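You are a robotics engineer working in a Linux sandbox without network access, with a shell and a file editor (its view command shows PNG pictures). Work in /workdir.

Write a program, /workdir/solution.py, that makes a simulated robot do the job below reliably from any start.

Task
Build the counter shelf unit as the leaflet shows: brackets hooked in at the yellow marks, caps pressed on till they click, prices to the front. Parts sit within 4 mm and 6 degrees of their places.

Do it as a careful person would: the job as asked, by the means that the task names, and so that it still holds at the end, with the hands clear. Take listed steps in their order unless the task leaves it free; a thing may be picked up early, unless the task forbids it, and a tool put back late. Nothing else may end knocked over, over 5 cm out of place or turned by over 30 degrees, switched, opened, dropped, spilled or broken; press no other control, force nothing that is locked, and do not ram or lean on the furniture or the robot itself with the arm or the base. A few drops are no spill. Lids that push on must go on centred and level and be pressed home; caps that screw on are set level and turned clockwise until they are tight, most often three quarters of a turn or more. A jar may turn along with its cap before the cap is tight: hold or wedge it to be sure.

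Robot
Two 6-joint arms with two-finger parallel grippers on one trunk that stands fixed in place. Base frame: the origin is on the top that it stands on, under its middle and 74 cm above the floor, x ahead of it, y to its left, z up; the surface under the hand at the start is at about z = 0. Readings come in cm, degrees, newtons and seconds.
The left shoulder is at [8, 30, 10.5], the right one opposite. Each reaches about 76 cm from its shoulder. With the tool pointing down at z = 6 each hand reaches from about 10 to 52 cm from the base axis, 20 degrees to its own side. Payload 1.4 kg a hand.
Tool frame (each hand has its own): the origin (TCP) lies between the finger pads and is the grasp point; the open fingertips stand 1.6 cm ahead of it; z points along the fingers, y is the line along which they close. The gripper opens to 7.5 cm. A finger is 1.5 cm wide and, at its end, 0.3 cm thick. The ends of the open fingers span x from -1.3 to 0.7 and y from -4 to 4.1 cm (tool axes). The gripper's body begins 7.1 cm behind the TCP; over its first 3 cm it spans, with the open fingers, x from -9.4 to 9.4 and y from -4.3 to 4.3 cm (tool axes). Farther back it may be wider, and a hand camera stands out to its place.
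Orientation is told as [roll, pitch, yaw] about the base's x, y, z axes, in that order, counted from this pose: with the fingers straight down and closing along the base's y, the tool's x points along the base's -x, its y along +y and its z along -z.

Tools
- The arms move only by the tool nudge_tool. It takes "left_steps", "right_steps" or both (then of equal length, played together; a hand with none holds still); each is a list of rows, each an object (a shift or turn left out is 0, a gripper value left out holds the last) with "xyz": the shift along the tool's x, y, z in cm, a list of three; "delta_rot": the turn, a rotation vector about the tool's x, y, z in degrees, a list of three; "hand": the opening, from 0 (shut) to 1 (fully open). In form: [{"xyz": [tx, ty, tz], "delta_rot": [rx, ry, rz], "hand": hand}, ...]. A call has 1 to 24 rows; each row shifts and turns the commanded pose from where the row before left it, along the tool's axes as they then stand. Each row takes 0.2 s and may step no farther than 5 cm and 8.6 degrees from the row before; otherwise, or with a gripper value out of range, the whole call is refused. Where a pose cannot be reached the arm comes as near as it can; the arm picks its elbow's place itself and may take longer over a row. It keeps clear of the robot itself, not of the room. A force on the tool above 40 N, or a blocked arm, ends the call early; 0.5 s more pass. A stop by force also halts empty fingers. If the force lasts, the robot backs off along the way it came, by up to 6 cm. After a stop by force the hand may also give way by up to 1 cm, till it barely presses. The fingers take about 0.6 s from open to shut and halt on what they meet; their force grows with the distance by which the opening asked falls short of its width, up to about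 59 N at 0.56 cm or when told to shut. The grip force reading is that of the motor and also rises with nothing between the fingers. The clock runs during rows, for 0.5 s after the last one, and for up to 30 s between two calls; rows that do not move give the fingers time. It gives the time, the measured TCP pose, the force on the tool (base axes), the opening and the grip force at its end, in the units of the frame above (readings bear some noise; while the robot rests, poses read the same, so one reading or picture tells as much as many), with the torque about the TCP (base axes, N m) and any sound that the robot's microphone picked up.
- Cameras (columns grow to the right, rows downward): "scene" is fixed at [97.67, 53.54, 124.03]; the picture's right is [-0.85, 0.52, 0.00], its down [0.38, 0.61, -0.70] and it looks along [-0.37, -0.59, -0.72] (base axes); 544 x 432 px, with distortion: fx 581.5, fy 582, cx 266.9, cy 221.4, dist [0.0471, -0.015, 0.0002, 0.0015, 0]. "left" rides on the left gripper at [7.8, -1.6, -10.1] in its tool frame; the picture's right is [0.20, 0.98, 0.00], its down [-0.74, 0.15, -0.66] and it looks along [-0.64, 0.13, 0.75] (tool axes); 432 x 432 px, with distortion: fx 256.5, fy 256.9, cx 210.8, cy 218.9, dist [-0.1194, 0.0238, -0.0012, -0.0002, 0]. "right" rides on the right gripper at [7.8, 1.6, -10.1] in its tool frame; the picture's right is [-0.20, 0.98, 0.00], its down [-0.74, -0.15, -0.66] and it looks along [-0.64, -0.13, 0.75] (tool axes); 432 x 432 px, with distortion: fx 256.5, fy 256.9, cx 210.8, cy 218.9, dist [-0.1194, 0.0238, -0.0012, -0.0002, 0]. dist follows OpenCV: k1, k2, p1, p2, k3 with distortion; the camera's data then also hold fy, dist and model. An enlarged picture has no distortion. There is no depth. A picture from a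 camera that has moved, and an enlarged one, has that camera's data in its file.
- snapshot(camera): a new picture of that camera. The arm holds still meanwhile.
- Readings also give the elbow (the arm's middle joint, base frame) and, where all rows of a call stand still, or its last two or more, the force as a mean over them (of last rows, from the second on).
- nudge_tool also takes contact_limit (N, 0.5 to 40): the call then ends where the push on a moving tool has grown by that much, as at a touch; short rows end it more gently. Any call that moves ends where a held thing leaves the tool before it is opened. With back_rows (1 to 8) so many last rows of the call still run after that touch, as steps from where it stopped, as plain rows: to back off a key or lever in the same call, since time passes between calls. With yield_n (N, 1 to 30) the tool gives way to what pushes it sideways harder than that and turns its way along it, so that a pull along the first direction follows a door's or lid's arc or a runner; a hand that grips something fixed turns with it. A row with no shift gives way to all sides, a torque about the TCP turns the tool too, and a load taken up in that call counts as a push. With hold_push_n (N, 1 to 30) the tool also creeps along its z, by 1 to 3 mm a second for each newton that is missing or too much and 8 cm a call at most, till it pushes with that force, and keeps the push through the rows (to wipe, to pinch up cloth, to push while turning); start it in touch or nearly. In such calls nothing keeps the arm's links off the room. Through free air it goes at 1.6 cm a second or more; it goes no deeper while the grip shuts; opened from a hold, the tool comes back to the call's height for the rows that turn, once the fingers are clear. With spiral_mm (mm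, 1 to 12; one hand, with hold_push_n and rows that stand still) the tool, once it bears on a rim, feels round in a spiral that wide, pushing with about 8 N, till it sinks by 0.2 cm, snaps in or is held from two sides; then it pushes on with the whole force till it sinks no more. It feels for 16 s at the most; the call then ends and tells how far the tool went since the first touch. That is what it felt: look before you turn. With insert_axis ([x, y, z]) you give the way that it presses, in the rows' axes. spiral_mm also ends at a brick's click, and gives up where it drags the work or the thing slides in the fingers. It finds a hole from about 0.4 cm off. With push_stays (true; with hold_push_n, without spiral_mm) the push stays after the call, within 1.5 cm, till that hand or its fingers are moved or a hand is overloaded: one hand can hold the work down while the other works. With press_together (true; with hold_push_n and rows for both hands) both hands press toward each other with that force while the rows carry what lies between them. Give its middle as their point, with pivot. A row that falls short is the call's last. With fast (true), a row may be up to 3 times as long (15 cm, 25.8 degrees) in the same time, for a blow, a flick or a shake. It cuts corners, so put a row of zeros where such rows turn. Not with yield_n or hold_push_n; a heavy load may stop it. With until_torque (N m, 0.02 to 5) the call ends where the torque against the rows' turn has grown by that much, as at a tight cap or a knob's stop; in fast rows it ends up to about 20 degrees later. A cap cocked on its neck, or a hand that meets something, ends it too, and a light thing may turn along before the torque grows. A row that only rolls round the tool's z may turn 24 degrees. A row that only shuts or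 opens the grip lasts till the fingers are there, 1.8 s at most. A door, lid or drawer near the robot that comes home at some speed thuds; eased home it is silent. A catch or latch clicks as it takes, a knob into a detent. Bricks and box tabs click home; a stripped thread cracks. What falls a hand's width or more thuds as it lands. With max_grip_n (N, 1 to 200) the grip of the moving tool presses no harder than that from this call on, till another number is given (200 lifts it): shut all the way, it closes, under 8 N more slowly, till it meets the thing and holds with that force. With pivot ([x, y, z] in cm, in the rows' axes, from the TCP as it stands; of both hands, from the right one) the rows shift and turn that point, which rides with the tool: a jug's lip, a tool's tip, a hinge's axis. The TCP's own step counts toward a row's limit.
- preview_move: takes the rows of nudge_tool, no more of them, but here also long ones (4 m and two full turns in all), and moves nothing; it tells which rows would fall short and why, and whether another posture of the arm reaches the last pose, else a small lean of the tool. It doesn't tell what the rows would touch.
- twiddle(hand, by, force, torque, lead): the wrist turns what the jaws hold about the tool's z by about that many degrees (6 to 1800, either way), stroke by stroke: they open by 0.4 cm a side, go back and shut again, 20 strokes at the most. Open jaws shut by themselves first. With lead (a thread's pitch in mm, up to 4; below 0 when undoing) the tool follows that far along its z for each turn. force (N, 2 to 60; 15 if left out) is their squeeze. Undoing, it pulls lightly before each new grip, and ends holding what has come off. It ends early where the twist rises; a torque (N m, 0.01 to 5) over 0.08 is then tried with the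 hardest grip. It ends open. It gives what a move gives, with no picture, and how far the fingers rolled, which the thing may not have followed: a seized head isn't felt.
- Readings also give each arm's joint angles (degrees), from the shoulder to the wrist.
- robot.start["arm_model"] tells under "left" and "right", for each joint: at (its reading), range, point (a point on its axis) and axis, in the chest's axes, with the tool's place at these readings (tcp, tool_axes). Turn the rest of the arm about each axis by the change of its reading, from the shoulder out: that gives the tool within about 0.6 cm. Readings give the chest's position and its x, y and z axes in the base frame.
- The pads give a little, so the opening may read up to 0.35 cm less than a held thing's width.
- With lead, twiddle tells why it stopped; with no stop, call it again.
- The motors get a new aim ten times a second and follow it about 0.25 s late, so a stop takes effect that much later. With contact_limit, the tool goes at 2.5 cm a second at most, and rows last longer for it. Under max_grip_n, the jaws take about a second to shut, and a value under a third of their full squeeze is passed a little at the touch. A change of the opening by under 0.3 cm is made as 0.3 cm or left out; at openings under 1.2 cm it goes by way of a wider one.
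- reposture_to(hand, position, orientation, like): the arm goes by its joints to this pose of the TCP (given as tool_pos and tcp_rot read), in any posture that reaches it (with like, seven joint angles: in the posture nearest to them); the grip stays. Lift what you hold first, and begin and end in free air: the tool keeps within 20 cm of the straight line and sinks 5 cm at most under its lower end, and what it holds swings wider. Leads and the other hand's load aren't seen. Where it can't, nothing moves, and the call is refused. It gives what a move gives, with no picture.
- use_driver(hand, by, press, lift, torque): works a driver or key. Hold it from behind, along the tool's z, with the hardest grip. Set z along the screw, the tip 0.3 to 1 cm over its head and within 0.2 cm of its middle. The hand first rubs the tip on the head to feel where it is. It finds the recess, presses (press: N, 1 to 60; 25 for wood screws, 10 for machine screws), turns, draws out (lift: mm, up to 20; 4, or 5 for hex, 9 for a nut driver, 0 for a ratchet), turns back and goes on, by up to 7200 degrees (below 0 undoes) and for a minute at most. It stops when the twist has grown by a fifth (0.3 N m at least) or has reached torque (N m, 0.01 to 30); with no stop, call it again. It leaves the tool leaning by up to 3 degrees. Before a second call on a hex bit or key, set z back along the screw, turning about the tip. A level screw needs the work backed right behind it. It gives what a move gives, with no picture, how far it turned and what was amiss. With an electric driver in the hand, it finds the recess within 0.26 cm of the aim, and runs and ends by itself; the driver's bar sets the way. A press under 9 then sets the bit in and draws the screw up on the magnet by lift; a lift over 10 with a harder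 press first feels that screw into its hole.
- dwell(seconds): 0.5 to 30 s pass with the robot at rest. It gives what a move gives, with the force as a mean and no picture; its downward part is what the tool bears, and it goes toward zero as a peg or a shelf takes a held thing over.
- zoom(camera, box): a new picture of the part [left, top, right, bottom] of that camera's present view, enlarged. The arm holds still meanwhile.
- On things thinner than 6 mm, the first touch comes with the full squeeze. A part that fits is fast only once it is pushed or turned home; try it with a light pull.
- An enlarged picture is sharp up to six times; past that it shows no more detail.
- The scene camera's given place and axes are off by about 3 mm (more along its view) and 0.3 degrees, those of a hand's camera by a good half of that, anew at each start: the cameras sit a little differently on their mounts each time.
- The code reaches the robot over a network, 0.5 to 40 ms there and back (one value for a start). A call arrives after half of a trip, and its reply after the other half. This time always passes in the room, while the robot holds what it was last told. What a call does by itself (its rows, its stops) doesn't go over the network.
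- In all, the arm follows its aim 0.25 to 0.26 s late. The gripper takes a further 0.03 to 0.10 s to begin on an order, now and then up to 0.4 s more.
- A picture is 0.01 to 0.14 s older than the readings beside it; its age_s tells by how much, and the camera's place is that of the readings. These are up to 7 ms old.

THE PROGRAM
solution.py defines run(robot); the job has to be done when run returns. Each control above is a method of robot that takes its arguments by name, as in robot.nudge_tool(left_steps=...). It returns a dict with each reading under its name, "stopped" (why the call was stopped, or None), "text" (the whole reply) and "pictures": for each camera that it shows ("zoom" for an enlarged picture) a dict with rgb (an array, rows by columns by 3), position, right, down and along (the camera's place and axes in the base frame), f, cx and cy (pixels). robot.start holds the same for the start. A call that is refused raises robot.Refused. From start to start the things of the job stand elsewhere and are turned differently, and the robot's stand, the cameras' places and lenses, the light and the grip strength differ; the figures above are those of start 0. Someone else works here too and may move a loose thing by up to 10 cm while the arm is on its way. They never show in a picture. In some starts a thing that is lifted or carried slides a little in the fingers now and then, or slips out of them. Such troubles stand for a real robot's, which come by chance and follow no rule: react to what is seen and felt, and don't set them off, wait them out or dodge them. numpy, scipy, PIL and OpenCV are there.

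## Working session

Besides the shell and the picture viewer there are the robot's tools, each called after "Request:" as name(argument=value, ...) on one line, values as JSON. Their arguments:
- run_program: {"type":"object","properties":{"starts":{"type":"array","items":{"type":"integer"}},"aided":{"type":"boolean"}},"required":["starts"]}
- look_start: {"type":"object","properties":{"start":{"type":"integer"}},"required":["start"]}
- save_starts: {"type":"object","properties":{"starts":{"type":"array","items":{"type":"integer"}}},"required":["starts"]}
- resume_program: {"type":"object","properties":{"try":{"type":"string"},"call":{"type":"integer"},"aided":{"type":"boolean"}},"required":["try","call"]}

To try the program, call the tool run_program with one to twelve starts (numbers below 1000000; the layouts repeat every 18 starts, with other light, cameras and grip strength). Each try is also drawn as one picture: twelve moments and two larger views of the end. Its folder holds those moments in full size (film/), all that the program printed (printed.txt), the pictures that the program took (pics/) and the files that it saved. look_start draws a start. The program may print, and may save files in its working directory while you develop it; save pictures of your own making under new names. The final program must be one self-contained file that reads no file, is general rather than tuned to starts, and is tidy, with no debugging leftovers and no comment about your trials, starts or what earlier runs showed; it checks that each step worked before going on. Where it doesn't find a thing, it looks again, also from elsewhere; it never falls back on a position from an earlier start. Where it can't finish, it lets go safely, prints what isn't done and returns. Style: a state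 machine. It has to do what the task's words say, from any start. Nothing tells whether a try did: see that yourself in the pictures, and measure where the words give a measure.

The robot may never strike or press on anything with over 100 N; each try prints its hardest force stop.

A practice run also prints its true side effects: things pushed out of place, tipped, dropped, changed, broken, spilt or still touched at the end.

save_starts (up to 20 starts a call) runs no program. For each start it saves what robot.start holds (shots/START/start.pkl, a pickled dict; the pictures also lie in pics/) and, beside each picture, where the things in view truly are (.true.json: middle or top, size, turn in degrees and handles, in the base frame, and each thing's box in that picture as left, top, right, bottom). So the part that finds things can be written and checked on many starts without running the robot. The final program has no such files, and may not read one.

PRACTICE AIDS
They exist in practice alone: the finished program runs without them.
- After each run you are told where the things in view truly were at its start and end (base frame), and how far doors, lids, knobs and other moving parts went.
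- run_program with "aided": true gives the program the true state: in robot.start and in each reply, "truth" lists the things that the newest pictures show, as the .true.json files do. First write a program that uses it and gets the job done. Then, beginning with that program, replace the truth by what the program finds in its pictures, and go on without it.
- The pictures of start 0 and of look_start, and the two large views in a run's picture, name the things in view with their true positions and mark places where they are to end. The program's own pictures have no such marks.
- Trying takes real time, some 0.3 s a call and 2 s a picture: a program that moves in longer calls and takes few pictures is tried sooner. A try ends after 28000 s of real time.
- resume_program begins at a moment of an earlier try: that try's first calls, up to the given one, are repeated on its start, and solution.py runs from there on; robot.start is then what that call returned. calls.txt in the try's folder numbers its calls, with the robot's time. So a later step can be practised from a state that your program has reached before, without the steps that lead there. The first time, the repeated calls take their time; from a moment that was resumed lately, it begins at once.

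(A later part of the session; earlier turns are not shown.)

```bash
cd /workdir && cat src/30_world.py src/40_vision.py
```

```text
# ---------------------------------------------------------------- what is known of the world

def spread(tilt, yaw, across, up):
    return np.array([tilt, tilt, yaw, across, across, up], float)


def body_twists(T):
    """How a body moves for a unit of each of its own six steps: turn (radians) and shift about the origin."""
    turns = np.radians(T[:3, :3].T)
    return np.block([[turns, np.cross(T[:3, 3], turns)], [np.zeros((3, 3)), T[:3, :3].T]]).T


def joint_error_terms(q, hand):
    """What the joints' true angles owe to their zeros, to bending under weight and to backlash, 6 x 14."""
    torques = weight_torques(link_poses(q, hand))
    return np.c_[np.eye(6), np.diag(torques)[:, 1:5], np.diag(np.tanh(torques / 0.05))[:, 1:5]]


JOINT_ERROR = np.r_[np.zeros(6), 0.05, 0.04, 0.38, 0.45, [0.2] * 4]
JOINT_ERROR_SPREAD = np.r_[0.8, 0.6, 0.6, 1.6, 1.8, 2.6, 0.03, 0.04, 0.15, 0.25, [0.1] * 4]
PLAY = np.array([0.17, 0.15, 0.15, 0.25, 0.25, 0.3])


class World:
    """One Kalman filter over the things' poses, the cameras' mounts and the arms' joint errors."""

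    def __init__(self):
        self.value, self.slot, self.parent = {}, {}, {}
        self.cov = np.zeros((0, 0))
        self.joints, self.opening = {}, {}

    def put(self, name, value, sigma, parent=None):
        """Take up a value, forgetting what was known of it."""
        if name not in self.slot:
            self.slot[name] = slice(len(self.cov), len(self.cov) + len(sigma))
            self.cov = np.pad(self.cov, (0, len(sigma)))
        slot = self.slot[name]
        self.value[name], self.parent[name] = np.array(value, float), parent
        self.cov[slot], self.cov[:, slot] = 0, 0
        self.loosen(name, sigma)

    def loosen(self, name, sigma, about=None):
        """Add doubt, in the thing's own axes or in those of another pose."""
        root = np.diag(sigma) if about is None else np.linalg.solve(body_twists(self.pose(name)), body_twists(about) * sigma)
        self.cov[self.slot[name], self.slot[name]] += root @ root.T

    def fade(self, name, keep, sigma):
        """Let a zero-mean unknown keep only that share of its value."""
        slot = self.slot[name]
        self.value[name] = self.value[name] * keep
        self.cov[slot] *= keep
        self.cov[:, slot] *= keep
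        self.loosen(name, sigma * np.sqrt(1 - keep ** 2))

    def swap(self, first, second):
        for table in (self.value, self.slot, self.parent):
            table[first], table[second] = table[second], table[first]

    def shift(self, step):
        for name, value in self.value.items():
            own = step[self.slot[name]]
            self.value[name] = value @ screw(own) if value.ndim == 2 else value + own

    def things(self):
        return [name for name in self.value if kind_of(name) in SHAPES]

    def riders(self, bearer):
        """All that a hand or a thing bears."""
        return [rider for name in self.things() if self.parent[name] == bearer for rider in [name] + self.riders(name)]

    def true_joints(self, hand, read):
        return read + joint_error_terms(read, hand) @ self.value[hand + ' error'] + self.value[hand + ' play']

    def frame(self, name):
        """The pose of a thing, tool or camera, and its twist for a unit of each unknown."""
        twists = np.zeros((6, len(self.cov)))
        if name is None:
            return np.eye(4), twists
        if name in SIDE:
            poses = link_poses(self.true_joints(name, self.joints[name]), name)
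            twists[:, self.slot[name + ' play']] = joint_twists(poses)
            twists[:, self.slot[name + ' error']] = joint_twists(poses) @ joint_error_terms(self.joints[name], name)
            return poses[6], twists
        T, twists = self.frame(self.parent[name])
        T = T @ self.value[name]
        twists[:, self.slot[name]] = body_twists(T)
        return T, twists

    def pose(self, name):
        if name in SIDE:
            return tool_pose(self.true_joints(name, self.joints[name]), name)
        return np.eye(4) if name is None else self.pose(self.parent[name]) @ self.value[name]

    def arm(self, hand):
        """Centres and radii of the balls that fill an arm."""
        return place_balls(arm_balls(hand, self.opening[hand]), link_poses(self.true_joints(hand, self.joints[hand]), hand))

    def hidden(self, eye, points):
        """Which points a thing or an arm hides from the eye."""
        hidden = np.zeros(len(points), bool)
        for name in self.things():
            back = inv(self.pose(name))
            hidden[~hidden] = shape_of(name).hides(carry(back, eye), carry(back, points[~hidden]))
        for hand in self.joints:
            centres, radii = self.arm(hand)
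            apart = norm(centres - eye) > 6
            centres, radii, rays = centres[apart] - eye, radii[apart], points[~hidden] - eye
            along = unit(rays) @ centres.T
            hit = (norm(centres) ** 2 - along ** 2 < radii ** 2) & (along > 0) & (along < norm(rays)[:, None])
            hidden[~hidden] = hit.any(1)
        return hidden


# ---------------------------------------------------------------- fitting shapes to pictures

class View:
    """A picture, with the lens that took it."""

    def __init__(self, camera, picture):
        self.camera, self.rgb = camera, picture['rgb']
        self.image = cv2.GaussianBlur(self.rgb.astype(np.float32), (0, 0), 0.7)
        self.size = np.array(self.rgb.shape[1::-1])
        self.focal = np.array([picture['f'], picture.get('fy', picture['f'])])
        self.centre = np.array([picture['cx'], picture['cy']])
        self.dist = np.zeros(5) if picture.get('dist') is None else np.array(picture['dist'])
        smooth = cv2.blur(self.image, (1, 7))
        self.grain = max(np.median(norm(smooth[:, 2:] - smooth[:, :-2])) / 2, 0.15)

    def pixels(self, points):
        """Pixels of points in the camera's axes; far outside the picture for what lies out of sight."""
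        flat = points[..., :2] / np.maximum(points[..., 2:], 1e-3)
        x, y = np.moveaxis(flat.clip(-3, 3), -1, 0)
        k1, k2, p1, p2, k3 = self.dist
        r = x * x + y * y
        scale = np.where(r < 1.6 * norm(self.size / 2 / self.focal) ** 2, 1 + r * (k1 + r * (k2 + r * k3)), 1)
        return np.stack([x * scale + 2 * p1 * x * y + p2 * (r + 2 * x * x),
                         y * scale + 2 * p2 * x * y + p1 * (r + 2 * y * y)], -1) * self.focal + self.centre

    def shows(self, pixels, rim=4):
        return ((pixels > rim) & (pixels < self.size - 1 - rim)).all(-1)

    def colours(self, pixels):
        pixels = pixels.astype(np.float32)
        return cv2.remap(self.image, pixels[..., 0], pixels[..., 1], cv2.INTER_LINEAR, borderMode=cv2.BORDER_REPLICATE)

    def steps_across(self, pixels, normals, reach):
        """The clearest steps of colour along each normal: their offsets in pixels and their weights."""
        offsets = np.arange(-reach - 2, reach + 3)
        line = pixels[:, None] + offsets[:, None] * normals[:, None]
        along = (normals[:, ::-1] * (1, -1))[:, None]
        profile = np.mean([self.colours(line + t * along) for t in (-3, -1.5, 0, 1.5, 3)], axis=0)
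        slope = norm(profile[:, 2:] - profile[:, :-2]) / 2
        before, here, after = slope[:, :-2], slope[:, 1:-1], slope[:, 2:]
        strength = np.maximum(here - 2.5 * self.grain, 0) * ((here > before) & (here >= after))
        weights = strength / (strength + 2 * self.grain + 0.01 * profile[:, 2:-2].mean(2))
        places = offsets[2:-2] + (0.5 * (after - before) / np.maximum(2 * here - before - after, 1e-6)).clip(-1, 1)
        best = np.argsort(-weights, axis=1)[:, :min(2 + reach // 5, 8)]
        return np.take_along_axis(places, best, 1), np.take_along_axis(weights, best, 1)


class Outline:
    """The visible edge points of some things in a view, and how far each moves across its edge per unknown."""

    def __init__(self, world, view, names, spacing=6):
        camera, camera_twists = world.frame(view.camera)
        eye, back, rows, self.twists = camera[:3, 3], inv(camera), [], []
        for number, name in enumerate(names):
            shape, (T, twists) = shape_of(name), world.frame(name)
            k = np.flatnonzero(shape.facing(carry(inv(T), eye)))
            pixels = view.pixels(carry(back @ T, shape.points[k]))
            run = view.pixels(carry(back @ T, shape.points[k] + Shape.STEP * shape.tangents[k])) - pixels
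            stride = 2 ** np.round(np.log2(spacing / (norm(run) + 1e-3))).clip(0, 8)
            long_enough = (shape.inset[k] * norm(run) / Shape.STEP > 2) | name.startswith('cap')
            keep = view.shows(pixels) & (shape.rank[k] % stride == 0) & long_enough
            k = k[keep]
            rows.append(np.c_[carry(T, shape.points[k]), carry(T, shape.points[k] + 0.02 * shape.outward[k]), pixels[keep],
                              unit(run[keep])[:, ::-1] * (1, -1), np.full(len(k), number), shape.edge[k]])
            self.twists.append(twists - camera_twists)
        rows = np.concatenate(rows)
        rows = rows[~world.hidden(eye, rows[:, 3:6])]
        self.points, self.pixels, self.normals = rows[:, :3], rows[:, 6:8], rows[:, 8:10]
        self.owner, self.edge = rows[:, 10].astype(int), rows[:, 11].astype(int)
        self.pull = np.stack([((view.pixels(carry(back, self.points + 0.01 * e)) - self.pixels) * self.normals).sum(1) / 0.01
                              for e in np.eye(3)], 1)
        moments = np.c_[np.cross(self.points, self.pull), self.pull]
        self.slopes = np.concatenate([moments[self.owner == n] @ twists for n, twists in enumerate(self.twists)])
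        _, which, counts = np.unique(self.owner * 10000 + self.edge, return_inverse=True, return_counts=True)
        self.blur = np.hypot(1.0, 0.025 * norm(self.pull))
        self.variance = 0.3 ** 2 + (0.2 ** 2 + (0.015 * norm(self.pull)) ** 2) * np.maximum(counts[which] / 2, 1)


def fit(world, views, names, starts=32):
    """Fit the things' edges to the views, and give the share of their points that met an edge."""
    before = dict(world.value)
    values, vectors = np.linalg.eigh(world.cov)
    root = vectors * np.sqrt(values.clip(0))
    state = np.zeros(len(root))
    for stage in range(3):
        outlines = [(view, Outline(world, view, names, 6 if stage else 10)) for view in views]
        outlines = [(view, o) for view, o in outlines if len(o.points)]
        if sum(len(o.points) for _, o in outlines) < 8:
            return 0.0
        slopes, blur, variance = (np.concatenate([getattr(o, key) for _, o in outlines]) for key in ('slopes', 'blur', 'variance'))
        slopes = slopes @ root
        values, basis = np.linalg.eigh(slopes.T @ (slopes / variance[:, None]))
        basis = basis[:, values >= min(0.01, values.max())]
        slopes = slopes @ basis
        doubt = np.percentile(norm(slopes), 80)
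        reach = int(np.clip(3 * doubt + 3, 5, (90, 10, 5)[stage]))
        places, weights = map(np.concatenate, zip(*[view.steps_across(o.pixels, o.normals, reach) for view, o in outlines]))
        origin = basis.T @ state
        count = (starts, 4, 1)[stage]
        steps = RNG.normal(size=(count, len(origin))) * (np.arange(count) > 3)[:, None]
        widths = reach / 3 * 0.5 ** (np.arange(count) % 4)
        for shrink in (1, 1, 0.7, 0.5, 0.35, 0.25, 0.15, 0.1, 0, 0, 0):
            width = np.maximum(widths[:, None] * shrink, blur)
            misses = places - (steps @ slopes.T)[..., None]
            nearness = weights * np.exp(-0.5 * (misses / width[..., None]) ** 2)
            match = nearness.max(2)
            aims = places[np.arange(len(places)), nearness.argmax(2)]
            trust = match / (match + 0.25) / (variance * width / blur)
            info = (slopes.T * trust[:, None]) @ slopes + np.eye(len(origin))
            steps = np.linalg.solve(info, ((trust * aims) @ slopes - origin)[..., None])[..., 0]
        best = np.argmax(match.mean(1) * min(len(places), 300) - 0.5 * ((steps + origin) ** 2).sum(1))
        state = state + basis @ steps[best]
        world.value = dict(before)
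        world.shift(root @ state)
    gain = root @ basis
    world.cov = world.cov - gain @ (np.eye(len(origin)) - np.linalg.inv(info[best])) @ gain.T
    return (match[best] > 0.15).sum() / (len(places) + 4)


def recognise(world, views, names, doubt=lambda size: None, sizes=(0,), need=0.7):
    """Fit with growing doubt till the edges are met. Take the best fit and give its share, or 0 if none meets the need."""
    before, best = (world.value, world.cov), None
    for size in sizes:
        world.value, world.cov = dict(before[0]), before[1].copy()
        doubt(size)
        share = fit(world, views, names)
        if share >= need:
            best, need = (world.value, world.cov), share + 0.05
        if share > 0.87:
            break
    world.value, world.cov = best or before
    return need - 0.05 if best else 0.0
```

```bash
cd /workdir && cat src/78_eyes.py src/80_hands.py
```

```text
# ---------------------------------------------------------------- finding and measuring things

REST = {'right': np.array([-15, -20, 80, 60, 0, 0.0]), 'left': np.array([40, -20, 80, 60, 0, 0.0])}
SURROUNDINGS = ('leaflet', 'pole', 'mount', 'clutter', 'wall')
STANCE = {'shelf': (1.44, spread(0.3, 2, 0.5, 0.1)), 'cap': (0.45, spread(0.2, 0, 0.4, 0.15))}  # height and doubt of loose parts


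def corners_of(world, names):
    return np.concatenate([carry(world.pose(name), shape_of(name).bounds) for name in names])


def around(points, margin):
    return (np.reshape(points, (-1, 1, 3)) + box(*[(-margin, margin)] * 3)).reshape(-1, 3)


class Eyes(Rig):
    """What the cameras can tell of a thing."""

    def kit(self):
        return [name for name in self.world.things() if kind_of(name) not in SURROUNDINGS]

    def lies_loose(self, name):
        return name in STEPS and self.world.parent[name] is None

    def rest(self, hand):
        if np.abs(self.true_joints(hand) - REST[hand]).max() > 6:
            self.travel(hand, REST[hand])

    def align(self, view, names):
        """Fit a view to things whose places are known. For a hand's camera, that tells where the arm truly is."""
        hand = view.camera.split()[0]

        def doubt(size):
            self.world.loosen(hand + ' error', size * JOINT_ERROR_SPREAD)
            self.world.loosen(hand + ' play', 2 * size * PLAY)
        if names and hand in SIDE:
            recognise(self.world, [view], names, doubt, (0, 0.3, 1), 0.78)
        elif names:
            recognise(self.world, [view], names)

    def look(self, name, cameras, points=None, size=1.0):
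        """Measure a thing anew, after those around it. It may have slid, on its seat or between the pads."""
        world = self.world
        points = around(corners_of(world, [name]), 1.5) if points is None else points
        views = [self.zoom(camera, points) for camera in cameras]
        others = [other for other in self.kit() if other != name]
        for other in others:
            world.loosen(other, spread(0.03, 0.05, 0.015, 0.01))
        for view in views[::-1]:
            self.align(view, others)

        def doubt(factor):
            if world.parent[name] in SIDE:
                world.loosen(name, factor * size * np.array([0.5, 2, 0.5, 0.2, 0.02, 0.2]), world.pose(world.parent[name]) @ PAD)
            else:
                world.loosen(name, factor * size * spread(0.3, 0.5, 0.15, 0.12 if self.lies_loose(name) else 0.03))
        if not recognise(world, views, [name], doubt, (1, 4), 0.7):
            raise Trouble(f'the {name} is not where it was thought to be')

    def search(self, camera, members, middle, span):
        """Search one camera's view for the first of the members, on which the others ride, and take up the best match."""
        name, best = next(iter(members)), (0, None)
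        height, doubt = STANCE.get(kind_of(name), (0, spread(0, 2, 0.5, 0)))
        wide = self.zoom(camera, middle + box((-span, span), (-span, span), (0,)))
        self.align(wide, self.kit())
        options = likely_poses(self.world, wide, members, [at(z=height)], middle, span, 7)
        for score, T in options:
            if score < max(0.35, 0.75 * options[0][0] * bool(best[1])):
                break
            trial = copy.deepcopy(self.world)
            for part, home in members.items():
                trial.put(part, home, spread(0.7, 0.3, 0.05, 0.02), name)
            trial.put(name, T, doubt * (1 if self.kit() else 2.5))
            close = self.zoom(camera, around(corners_of(trial, members), 2))
            share = fit(trial, [close], list(members))
            merit = share + score / 5 + (standing_out(trial, close, name) if name in STEPS else 0)
            apart = all(norm((trial.pose(name) - trial.pose(other))[:3, 3]) > 2 for other in self.kit() if kind_of(other) == kind_of(name))
            if apart and share > (0.6 if name == 'leaflet' else 0.7) and merit > best[0]:
                best = merit, trial
        if best[1]:
            vars(self.world).update(vars(best[1]))
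        return best[1] is not None

    def find(self, members, middle, span, tries=4):
        """Search with the scene's camera and, if that fails, with the nearer hand's from several sides."""
        hand = 'left' if middle[1] > 0 else 'right'
        for k in range(tries):
            if k:
                options = postures_to_see(self.world, hand, middle, 50, floor=32)
                self.travel(hand, options[RNG.integers(len(options))])
            if any(self.search(camera, members, middle, span) for camera in ['scene'] + [hand] * bool(k)):
                return True
        return False

    def find_kit(self):
        """Find whatever is not known yet. The table beyond the rack may bear other things, so the arms keep high there."""
        world, camera = self.world, self.world.pose('scene camera')
        everywhere = camera[:3, 3] - camera[:3, 2] * camera[2, 3] / camera[2, 2], 55
        for name in ('rack', 'base', 'tray', 'shelf 1', 'shelf 2', 'cap 1', 'cap 2', 'leaflet'):
            members = {name: np.eye(4), **{part: T for part, (holder, T) in HOMES.items() if holder == name}}
            region = (carry(world.pose('tray'), (5, 5, 0)), 20) if name.startswith('cap') else everywhere
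            if name not in world.value and not self.find(members, *region) and name != 'leaflet':
                raise Trouble(f'the {name} cannot be found')
        world.put('clutter', at(*world.pose('rack')[:2, 3] + (0, 35)), np.zeros(6))

    def find_again(self, name, tries):
        """Search round a thing's last place. If it is not found, what was known of it stands."""
        world, T = self.world, self.world.pose(name)
        members = {part: inv(T) @ world.pose(part) for part in [name] + world.riders(name)}
        known = {part: world.value.pop(part) for part in members}
        try:
            return self.find(members, T[:3, 3], 14, tries)
        finally:
            world.value = {**known, **world.value}

    def take_stock(self):
        """Check that the things on the table are where they were, and find again those that are not."""
        world = self.world
        view = self.zoom('scene', corners_of(world, self.kit()))
        for name in [name for name in self.kit() if world.parent[name] is None]:
            outline = Outline(world, view, [name] + world.riders(name), 3)
            if len(outline.points) > 10:
                places, weights = view.steps_across(outline.pixels, outline.normals, 3)
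                if ((weights * (np.abs(places) < 1.2)).max(1) > 0.15).mean() < 0.55:
                    self.find_again(name, 1)


# ---------------------------------------------------------------- handling things

MATES = {'upright': box((-1.3, 1.3), (-1.4, 1.4), (0,)), 'panel': box((0,), (-10, 10), (0,)), 'cap': box((0,), (0,), (0,)),
         'bracket': box((-1,), (0,), (-0.5, -3.5)), 'shelf': box((-4, 4), (-11, 11), (0,)), 'rail': box((0,), (-11, 11), (-2.6,))}
DRAG = {'base': 13, 'rack': 4}
RELIEF = {'base': 11 * UP, 'rack': 0 * UP}  # the hand bears part of the heavy base's weight


class Hands(Eyes):
    """What the hands can do with a thing."""

    def reach(self, hand, name, grasp, opening=None):
        """Bring the fingers to a thing, looking at it on the way."""
        world = self.world
        self.grip(hand, GRASPS[kind_of(name)].opening(grasp) if opening is None else opening)
        approach = inv(world.pose(name)) @ Space(world, hand).way_out(world.pose(name) @ grasp)
        self.travel(hand, posture(world.pose(name) @ approach, hand))
        for share in (0.45, None):
            self.look(name, [hand] + ['scene'] * bool(share), size=0.7)
            if share:
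                self.settle(hand, world.pose(name) @ between(grasp, approach, share), within=0.12)
        aims = [world.pose(name) @ grasp @ at(y=side) for side in (0, -0.25, 0.25)]
        room = Space(world, hand, ignore=[name]).clearance(posture(np.array(aims), hand), 0.7)
        self.glide(hand, aims[room.argmax()])

    def holds(self, hand, name, grasp):
        width = GRASPS[kind_of(name)].width(grasp)
        return max(width - 0.4, 0.1) < self.world.opening[hand] < width + 0.3

    def take_hold(self, hand, name, grasp):
        self.grip(hand, 0)
        if not self.holds(hand, name, grasp):
            raise Trouble(f'the {hand} hand did not get the {name}')

    def let_go(self, hand):
        """Stop pushing, open and draw back."""
        if self.push[hand].any():
            self.glide(hand, self.world.pose(hand))
        self.grip(hand, min(1.3 * self.world.opening[hand] + 1.3, 7.5))
        self.glide(hand, Space(self.world, hand).way_out(self.world.pose(hand)))

    def slide(self, hand, name, way):
        """Slide a thing over the table through these poses, pushing as hard as its friction turns out to need."""
        world, shape, drag = self.world, shape_of(name), DRAG[name]
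        hold, feet = inv(world.pose(name)) @ world.pose(hand), shape.bounds[::2]
        for goal in way:
            for _ in range(6):
                moves = carry(goal, feet) - carry(world.pose(name), feet)
                if norm(moves).max() < 1.0:
                    break
                push = np.mean([force_at(foot, drag * unit(move)) for foot, move in zip(carry(goal, feet), moves)], 0)
                self.glide(hand, goal @ hold, push=push + force_at((goal @ hold @ PAD)[:3, 3], RELIEF[name]))
                T = flat(world.pose(hand) @ inv(hold))
                world.value[name] = at(*((world.pose(hand) - T @ hold) @ PAD)[:2, 3]) @ T
                lag = ((carry(goal, feet) - carry(world.pose(name), feet)) * unit(moves)).sum(1).mean()
                drag = np.clip(drag + 1.5 * lag, 1, DRAG[name] + 10)
            else:
                raise Trouble(f'the {name} does not slide')
        world.loosen(name, spread(0, 2, 0.5, 0))

    def slider(self, name, way, poses):
        """The hand and grasp that take a thing farthest along a way, and how many of its poses they reach."""
        world, options = self.world, []
        moving = [name] + world.riders(name)
        forces = DRAG[name] * unit(np.diff([T[:3, 3] for T in way], axis=0)) + RELIEF[name]
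        for hand in SIDE:
            body = Space(world, hand, 5, self.kit() + ['leaflet'], alone=True, floor=-10)
            room = Space(world, hand, 5, moving, alone=True).room((np.array(way)[:, None] @ poses)[:, :, None])
            room[0] = GRASPS[name].room(world, hand, name, way[:1], poses)[0]
            orders = np.array([strained(hand, T @ poses, force) for T, force in zip(way, [forces[0], *forces])])
            strain = np.abs(orders - posture(np.array(way)[:, None] @ poses, hand)).max(-1)
            fine = np.minimum.accumulate((room > 0.4) & (strain < MOST_STRAIN) & [body.clearance(q) > 0.2 for q in orders])
            merit = fine.sum(0) + ((0.4 * room - 0.1 * strain) * fine).sum(0) / fine.sum(0).clip(1)
            options.append((merit.max(), hand, poses[merit.argmax()], fine.sum(0)[merit.argmax()]))
        _, hand, grasp, count = max(options)
        if count < 2:
            raise Trouble(f'no hand can slide the {name}')
        self.rest(OTHER[hand])
        return hand, grasp, count

    def tool_way(self, name):
        return way_of(self.world, name) @ inv(self.world.value[name])

    def advance(self, name, start, end, forces):
        """Work the held part along a straight leg of its way, pushing harder and swaying where it sticks. Give how far it falls short."""
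        world = self.world
        hand, mates = world.parent[name], MATES[kind_of(name)]
        direction, level, stride = unit((end - start)[:3, 3]), 0, 0.45

        def short():
            return (carry(end, mates) - carry(world.pose(name), mates)).mean(0) @ direction
        while short() > 0.15 + 0.05 * level and level < len(forces):
            before, force = short(), forces[level]
            goal = at(*-direction * max(before - stride, 0)) @ end
            point = carry(goal, mates).mean(0)
            sides = np.array([end[:3, 1], np.cross(direction, end[:3, 1])]) * min(0.7 * force, 2)
            sway = np.array([force_at(point, (np.cos(a), np.sin(a)) @ sides) for a in np.arange(10) * 1.1] + [np.zeros(6)] * 2)
            self.glide(hand, goal @ inv(world.value[name]), 0.08, shake=1.0, push=force_at(point, force * direction), sway=sway[0 if force else -1:])
            if before - short() < stride - 0.2 or before - short() < 0.2:
                level, stride = level + 1, 0.1
            else:
                level, stride = max(level - 1, 0), np.clip(norm((end - start)[:3, 3]) - short() - 1, 0.45, 3)
        return short()

    def set_down(self, hand, name, origin):
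        """Put a held part back where it came from or, failing that, on a free part of the table."""
        world = self.world
        spots = [at(*RNG.uniform((15, -60), (40, 30)), -shape_of(name).low[2]) @ turn(2, RNG.uniform(0, 360)) for _ in range(2000)]
        ways = np.array([[at(z=z) @ T @ inv(world.value[name]) for z in (LIFT[kind_of(name)], 0.1)] for T in [origin] + spots])
        room = np.r_[10 * Space(world, hand, ignore=[name]).room(ways[:1]), Space(world, hand, floor=-0.5).room(ways[1:])]
        if room.max() > 0.1:
            self.travel(hand, posture(ways[room.argmax(), 0], hand))
            self.settle(hand, ways[room.argmax(), 0])
            self.glide(hand, ways[room.argmax(), 1], 0.08, shake=1.0)
```

```bash
cd /workdir && cat src/85_job.py
```

```text
# ---------------------------------------------------------------- the job

SLACK = 1.0  # between the shut fingers and what they are about to shove
RACK_SHOVES = Grasps('rack', 0, pinches([(-13.5, 1.5, 1.7)], (0,), range(20, 61, 10))).poses
BASE_SHOVES = Grasps('base', 0, pinches([(8.8 + SLACK, 0, 1.7)], (90, 270), range(-30, 31, 10))).poses
PRESSES = {'upright': (4, 8), 'panel': (5,), 'cap': (10, 18, 23, 28, 33), 'bracket': (3, 6), 'shelf': (2,), 'rail': (4, 8)}  # newtons
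MOST_VISITS = 9  # to one state for one part


class Job(Hands):
    """The state machine: each state does one step and gives the next state."""

    def __init__(self, robot):
        super().__init__(robot)
        self.todo, self.faults, self.visits = list(STEPS), [], collections.Counter()
        self.stage = 'survey'  # the state to go on from after trouble
        self.way_back = []  # tool poses that lead a part out of its seat
        self.rack_home = self.origin = self.outlook = self.meeting = None
        for name, T in (('pole', at()), ('wall', at()), *(('mount ' + hand, flat(mount(hand))) for hand in SIDE)):
            self.world.put(name, T, np.zeros(6))

    def attempt(self, state):
        self.visits[state.__name__] += 1
        if self.visits[state.__name__] > MOST_VISITS:
            return self.give_up
        try:
            return state()
        except Trouble as trouble:
            print(f'{state.__name__}: {trouble}')
            return self.recover

    def survey(self):
        """Raise the arms, pointing at the scene's camera so that they hide least, and find the kit."""
        world = self.world
        for hand in SIDE:
            raised = np.r_[np.clip(posture(at(*world.pose('scene camera')[:3, 3]), hand)[0], -60, 60), REST[hand][1:]]
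            self.anchor(hand, world.joints[hand] + (0, -6, 0, 0, 0, 0))
            self.drive(hand, [np.r_[world.joints[hand][0], raised[1:]], raised])
        self.find_kit()
        for names in (self.kit(), ['rack'], ['base'], ['tray'], ['shelf 1', 'shelf 2']):
            self.align(self.zoom('scene', corners_of(world, names)), self.kit())
        return self.calibrate

    def calibrate(self):
        """Learn each arm's errors by looking at the kit from different postures."""
        world, self.stage = self.world, 'calibrate'
        for hand in SIDE:
            self.rest(OTHER[hand])
            seen = [self.true_joints(hand)]
            for _ in range(4):
                options = postures_to_see(world, hand, corners_of(world, ['rack'] + ['base'] * (hand == 'right')).mean(0), 42)
                seen.append(options[cdist(options, seen).min(1).argsort()[len(options) // 2]])
                self.travel(hand, seen[-1])
                self.align(self.snapshot(hand), self.kit())
        self.rest(hand)
        self.take_stock()
        self.rack_home = world.pose('rack')
        return self.clear_way

    def clear_way(self):
        """Shove the rack forward, if the base cannot pass it."""
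        world, self.stage = self.world, 'clear_way'
        shift, _ = way_to_site(world)
        if shift > 0:
            way = [world.pose('rack') @ at(x) for x in np.linspace(0, shift + 1.5, shift // 2 + 2)]
            hand, shove, _ = self.slider('rack', way, RACK_SHOVES)
            self.reach(hand, 'rack', shove, 0)
            self.slide(hand, 'rack', way[1:])
            self.let_go(hand)
            self.rest(hand)
            self.look('rack', ['scene'])
            return self.clear_way
        return self.move_base

    def move_base(self):
        """Drag the base by its ridge to where both arms reach it."""
        world = self.world
        if norm(corners_of(world, ['base']) - carry(SITE, SHAPES['base'].bounds)).max() < 2:
            return self.back_up
        way = [world.pose('base')] + way_to_site(world)[1]
        hand, grasp, count = self.slider('base', way, GRASPS['base'].poses)
        self.reach(hand, 'base', grasp)
        self.take_hold(hand, 'base', grasp)
        self.slide(hand, 'base', way[1:count])
        self.let_go(hand)
        self.look('base', [hand, 'scene'])
        return self.move_base

    def back_up(self):
        """Shove the base back with both hands, till the rack will have room near its old place."""
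        world, self.stage = self.world, 'back_up'
        site = at(max(carry(self.rack_home, SHAPES['rack'].bounds)[:, 0].min() - SHAPES['base'].high[0] + 2.5, 14.3))
        if (corners_of(world, ['base']) - carry(site, SHAPES['base'].bounds))[:, 0].max() < 0.7 or self.visits['back_up'] > 3:
            return self.pick
        ways, drags = {}, dict.fromkeys(SIDE, 8.0)
        for hand in SIDE:
            poses = at(y=11.5 * SIDE[hand]) @ BASE_SHOVES
            room = Space(world, hand, 0, ['base'], alone=True).room(np.array([world.pose('base'), at(-4) @ site]) @ poses[:, None])
            shove = poses[np.argmax(room - SIDE[hand] * poses[:, 1, 2])]
            self.reach(hand, 'base', shove, 0)
            ways[hand] = at((site @ shove - world.pose(hand))[0, 3] - SLACK - 0.25 * (1 + self.visits['back_up'])) @ world.pose(hand)
        for hand in list(SIDE) * 14:
            left_over = (world.pose(hand) - ways[hand])[0, 3]
            if left_over > 0.2:
                goal = at(max(left_over - 1.2, 0)) @ ways[hand]
                self.glide(hand, goal, push=force_at((goal @ PAD)[:3, 3], (-drags[hand], 0, 0)))
                drags[hand] = np.clip(drags[hand] + 2 * (world.pose(hand) - goal)[0, 3], 7, 16)
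        world.put('base', at(y=world.pose('base')[1, 3]) @ site, spread(0, 2, 0.5, 0))
        for hand in SIDE:
            self.let_go(hand)
        self.look('base', [hand, 'scene'])
        return self.back_up

    def pick(self):
        """Take up whichever of the like parts is easiest to bring to the next place."""
        world, name = self.world, self.todo[0]
        self.take_stock()
        self.stage, self.outlook, options = 'pick', Outlook(world, name), []
        for other, hand in itertools.product(self.todo, SIDE):
            if kind_of(other) == kind_of(name):
                costs = cramp(room_to_pick(world, hand, other)[0]) + self.outlook.costs[hand]
                options.append((costs.min(), other, hand, costs.argmin()))
        cost, other, hand, k = min(options)
        if np.isinf(cost):
            raise Trouble(f'no hand can take the {name}')
        world.swap(name, other)
        grasp = self.outlook.grasps.poses[k]
        self.rest(OTHER[hand])
        grasp = room_to_pick(world, hand, name, grasp[None])[1][0] @ grasp
        self.reach(hand, name, grasp)
        self.take_hold(hand, name, grasp)
        self.origin = world.pose(name)
        world.put(name, inv(grasp), np.zeros(6), hand)
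        lifted = at(z=LIFT[kind_of(name)]) @ world.pose(hand)
        self.glide(hand, lifted, 0.15, shake=1.0)
        self.settle(hand, lifted, within=0.5)
        if norm((world.pose(hand) - lifted)[:3, 3]) > 0.8:
            raise Trouble(f'the {name} does not come free')
        return self.bring

    def bring(self):
        """See how the part sits in the hand, and whether that hand can fit it."""
        world, name = self.world, self.todo[0]
        hand = world.parent[name]
        self.look(name, [hand, 'scene'])
        hold = inv(world.value[name])[None]
        grasps, costs = self.outlook.passes(hand, hold, 200)
        if cramp(room_to_fit(world, hand, name, hold)[0]) < costs.min():
            return self.offer
        for k in np.argsort(costs[0])[:12]:
            meeting = meeting_pose(world, name, grasps[k]) if np.isfinite(costs[0, k]) else None
            if meeting is not None:
                self.meeting = meeting, grasps[k]
                return self.hand_over
        raise Trouble(f'the {name} cannot be passed on')

    def hand_over(self):
        world, name, (meeting, grasp) = self.world, self.todo[0], self.meeting
        giver, taker = world.parent[name], OTHER[world.parent[name]]
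        self.rest(taker)
        self.travel(giver, posture(meeting @ inv(world.value[name]), giver))
        self.reach(taker, name, grasp)
        self.take_hold(taker, name, grasp)
        world.put(name, inv(grasp), np.zeros(6), taker)
        self.let_go(giver)
        return self.bring

    def offer(self):
        """Hold the part just before its place, and correct by sight."""
        world, name = self.world, self.todo[0]
        hand, mates = world.parent[name], MATES[kind_of(name)]
        self.rest(OTHER[hand])
        twist = room_to_fit(world, hand, name, inv(world.value[name])[None])[1][0]
        world.put(name, world.value[name] @ inv(twist), np.zeros(6), hand)
        self.travel(hand, posture(Space(world, hand).way_out(self.tool_way(name)[0], 2.5), hand))
        for k in range(6):
            self.look(name, [hand, 'scene'], around(carry(way_of(world, name)[0], mates), 3 if k else 7), 0.3 if k else 1)
            if k and norm(carry(world.pose(name), mates) - carry(way_of(world, name)[0], mates)).max() < 0.1 + 0.03 * k:
                break
            self.settle(hand, self.tool_way(name)[0], carry(world.value[name], mates))
        return self.seat

    def seat(self):
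        world, name = self.world, self.todo[0]
        way, self.clicked = way_of(world, name), False
        for k in range(1, len(way)):
            self.way_back = list(self.tool_way(name)[:k])
            if self.advance(name, way[k - 1], way[k], (0, 1, 2, 3, 5)) > 0.55:
                raise Trouble(f'the {name} does not go in')
        return self.press

    def press(self):
        """Press the part home, a cap till it clicks, and see that it has got there."""
        world, name = self.world, self.todo[0]
        hand, T = world.parent[name], self.tool_way(name)[-1]
        for force in PRESSES[kind_of(name)]:
            if not self.clicked:
                self.glide(hand, T, 0.02, shake=1.0, push=force_at((T @ PAD)[:3, 3], -force * UP))
        self.glide(hand, T)
        if not self.clicked:
            self.look(name, [hand, 'scene'])
            if name.startswith('cap') or not sits_right(world, name, 1.5):
                raise Trouble(f'the {name} is not home')
        return self.release

    def release(self):
        world, name = self.world, self.todo.pop(0)
        hand, bearers, self.way_back = world.parent[name], STEPS[name][0], []
        parent = bearers[0] if len(bearers) == 1 else 'base'
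        world.put(name, inv(world.pose(parent)) @ way_of(world, name)[-1], spread(1, 1, 0.15, 0.2), parent)
        self.visits.clear()
        self.stage = 'pick' if self.todo else 'return_rack'
        self.let_go(hand)
        self.look(name, [hand, 'scene'])
        if not sits_right(world, name):
            self.faults.append(f'the {name} does not sit right')
        return getattr(self, self.stage)

    def return_rack(self):
        """Slide the rack back towards its old place, as far as the base lets it."""
        world = self.world
        self.take_stock()
        start = world.pose('rack')
        spots = np.array([self.rack_home @ at(x) for x in np.arange(0, 15, 0.2)])
        goal = spots[np.argmax([ground_gap(world.pose('base'), SHAPES['rack'], T) > 0 for T in spots])]
        if norm((start - self.rack_home)[:3, 3]) < 3 or norm((start - goal)[:3, 3]) < 0.7 or self.visits['return_rack'] > 3:
            return self.finish
        way = [between(start, goal @ at(-0.8), share) for share in np.linspace(0, 1, int(norm((start - goal)[:3, 3]) / 2) + 2)]
        hand, grasp, count = self.slider('rack', way, GRASPS['rack'].poses)
        self.reach(hand, 'rack', grasp)
        self.take_hold(hand, 'rack', grasp)
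        self.slide(hand, 'rack', way[1:count])
        self.let_go(hand)
        self.look('rack', [hand, 'scene'])
        return self.return_rack

    def finish(self):
        self.stage = 'finish'
        for hand in SIDE:
            self.rest(hand)
        if norm((self.world.pose('rack') - self.rack_home)[:3, 3]) > 5:
            self.faults.append('the rack is not back in its place')

    def recover(self):
        """After trouble: get the hands free, see what has changed, and go on from a safe state."""
        world, carrying = self.world, False
        for hand in SIDE:
            for name in world.riders(hand):
                if not self.holds(hand, name, inv(world.value[name])):
                    world.put(name, world.pose(name), np.zeros(6))
                    self.way_back = []
            if not world.riders(hand) and Space(world, hand).clearance(self.true_joints(hand)) < 2:
                self.let_go(hand)
            while world.riders(hand) and self.way_back:
                self.glide(hand, self.way_back.pop(), 0.1, shake=1.0)
            carrying = carrying or world.riders(hand)
        if carrying:
            return self.bring
        if self.stage != 'survey':
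            for hand in SIDE:
                self.rest(hand)
            self.take_stock()
        if self.stage == 'pick' and self.lies_loose(self.todo[0]) and not self.find_again(self.todo[0], 4):
            return self.give_up
        return getattr(self, self.stage)

    def give_up(self):
        """Put down what is held and draw the hands clear."""
        for hand in SIDE:
            for name in self.world.riders(hand):
                with contextlib.suppress(Trouble):
                    self.set_down(hand, name, self.origin)
                self.world.put(name, self.world.pose(name), np.zeros(6))
            with contextlib.suppress(Trouble):
                self.let_go(hand)
                self.rest(hand)


def run(robot):
    job = Job(robot)
    state = job.survey
    while state:
        state = job.attempt(state)
    faults = job.faults + [f'the {name} is not fitted' for name in job.todo]
    print('Not done: ' + '; '.join(faults) if faults else 'The shelf unit is built.')
```

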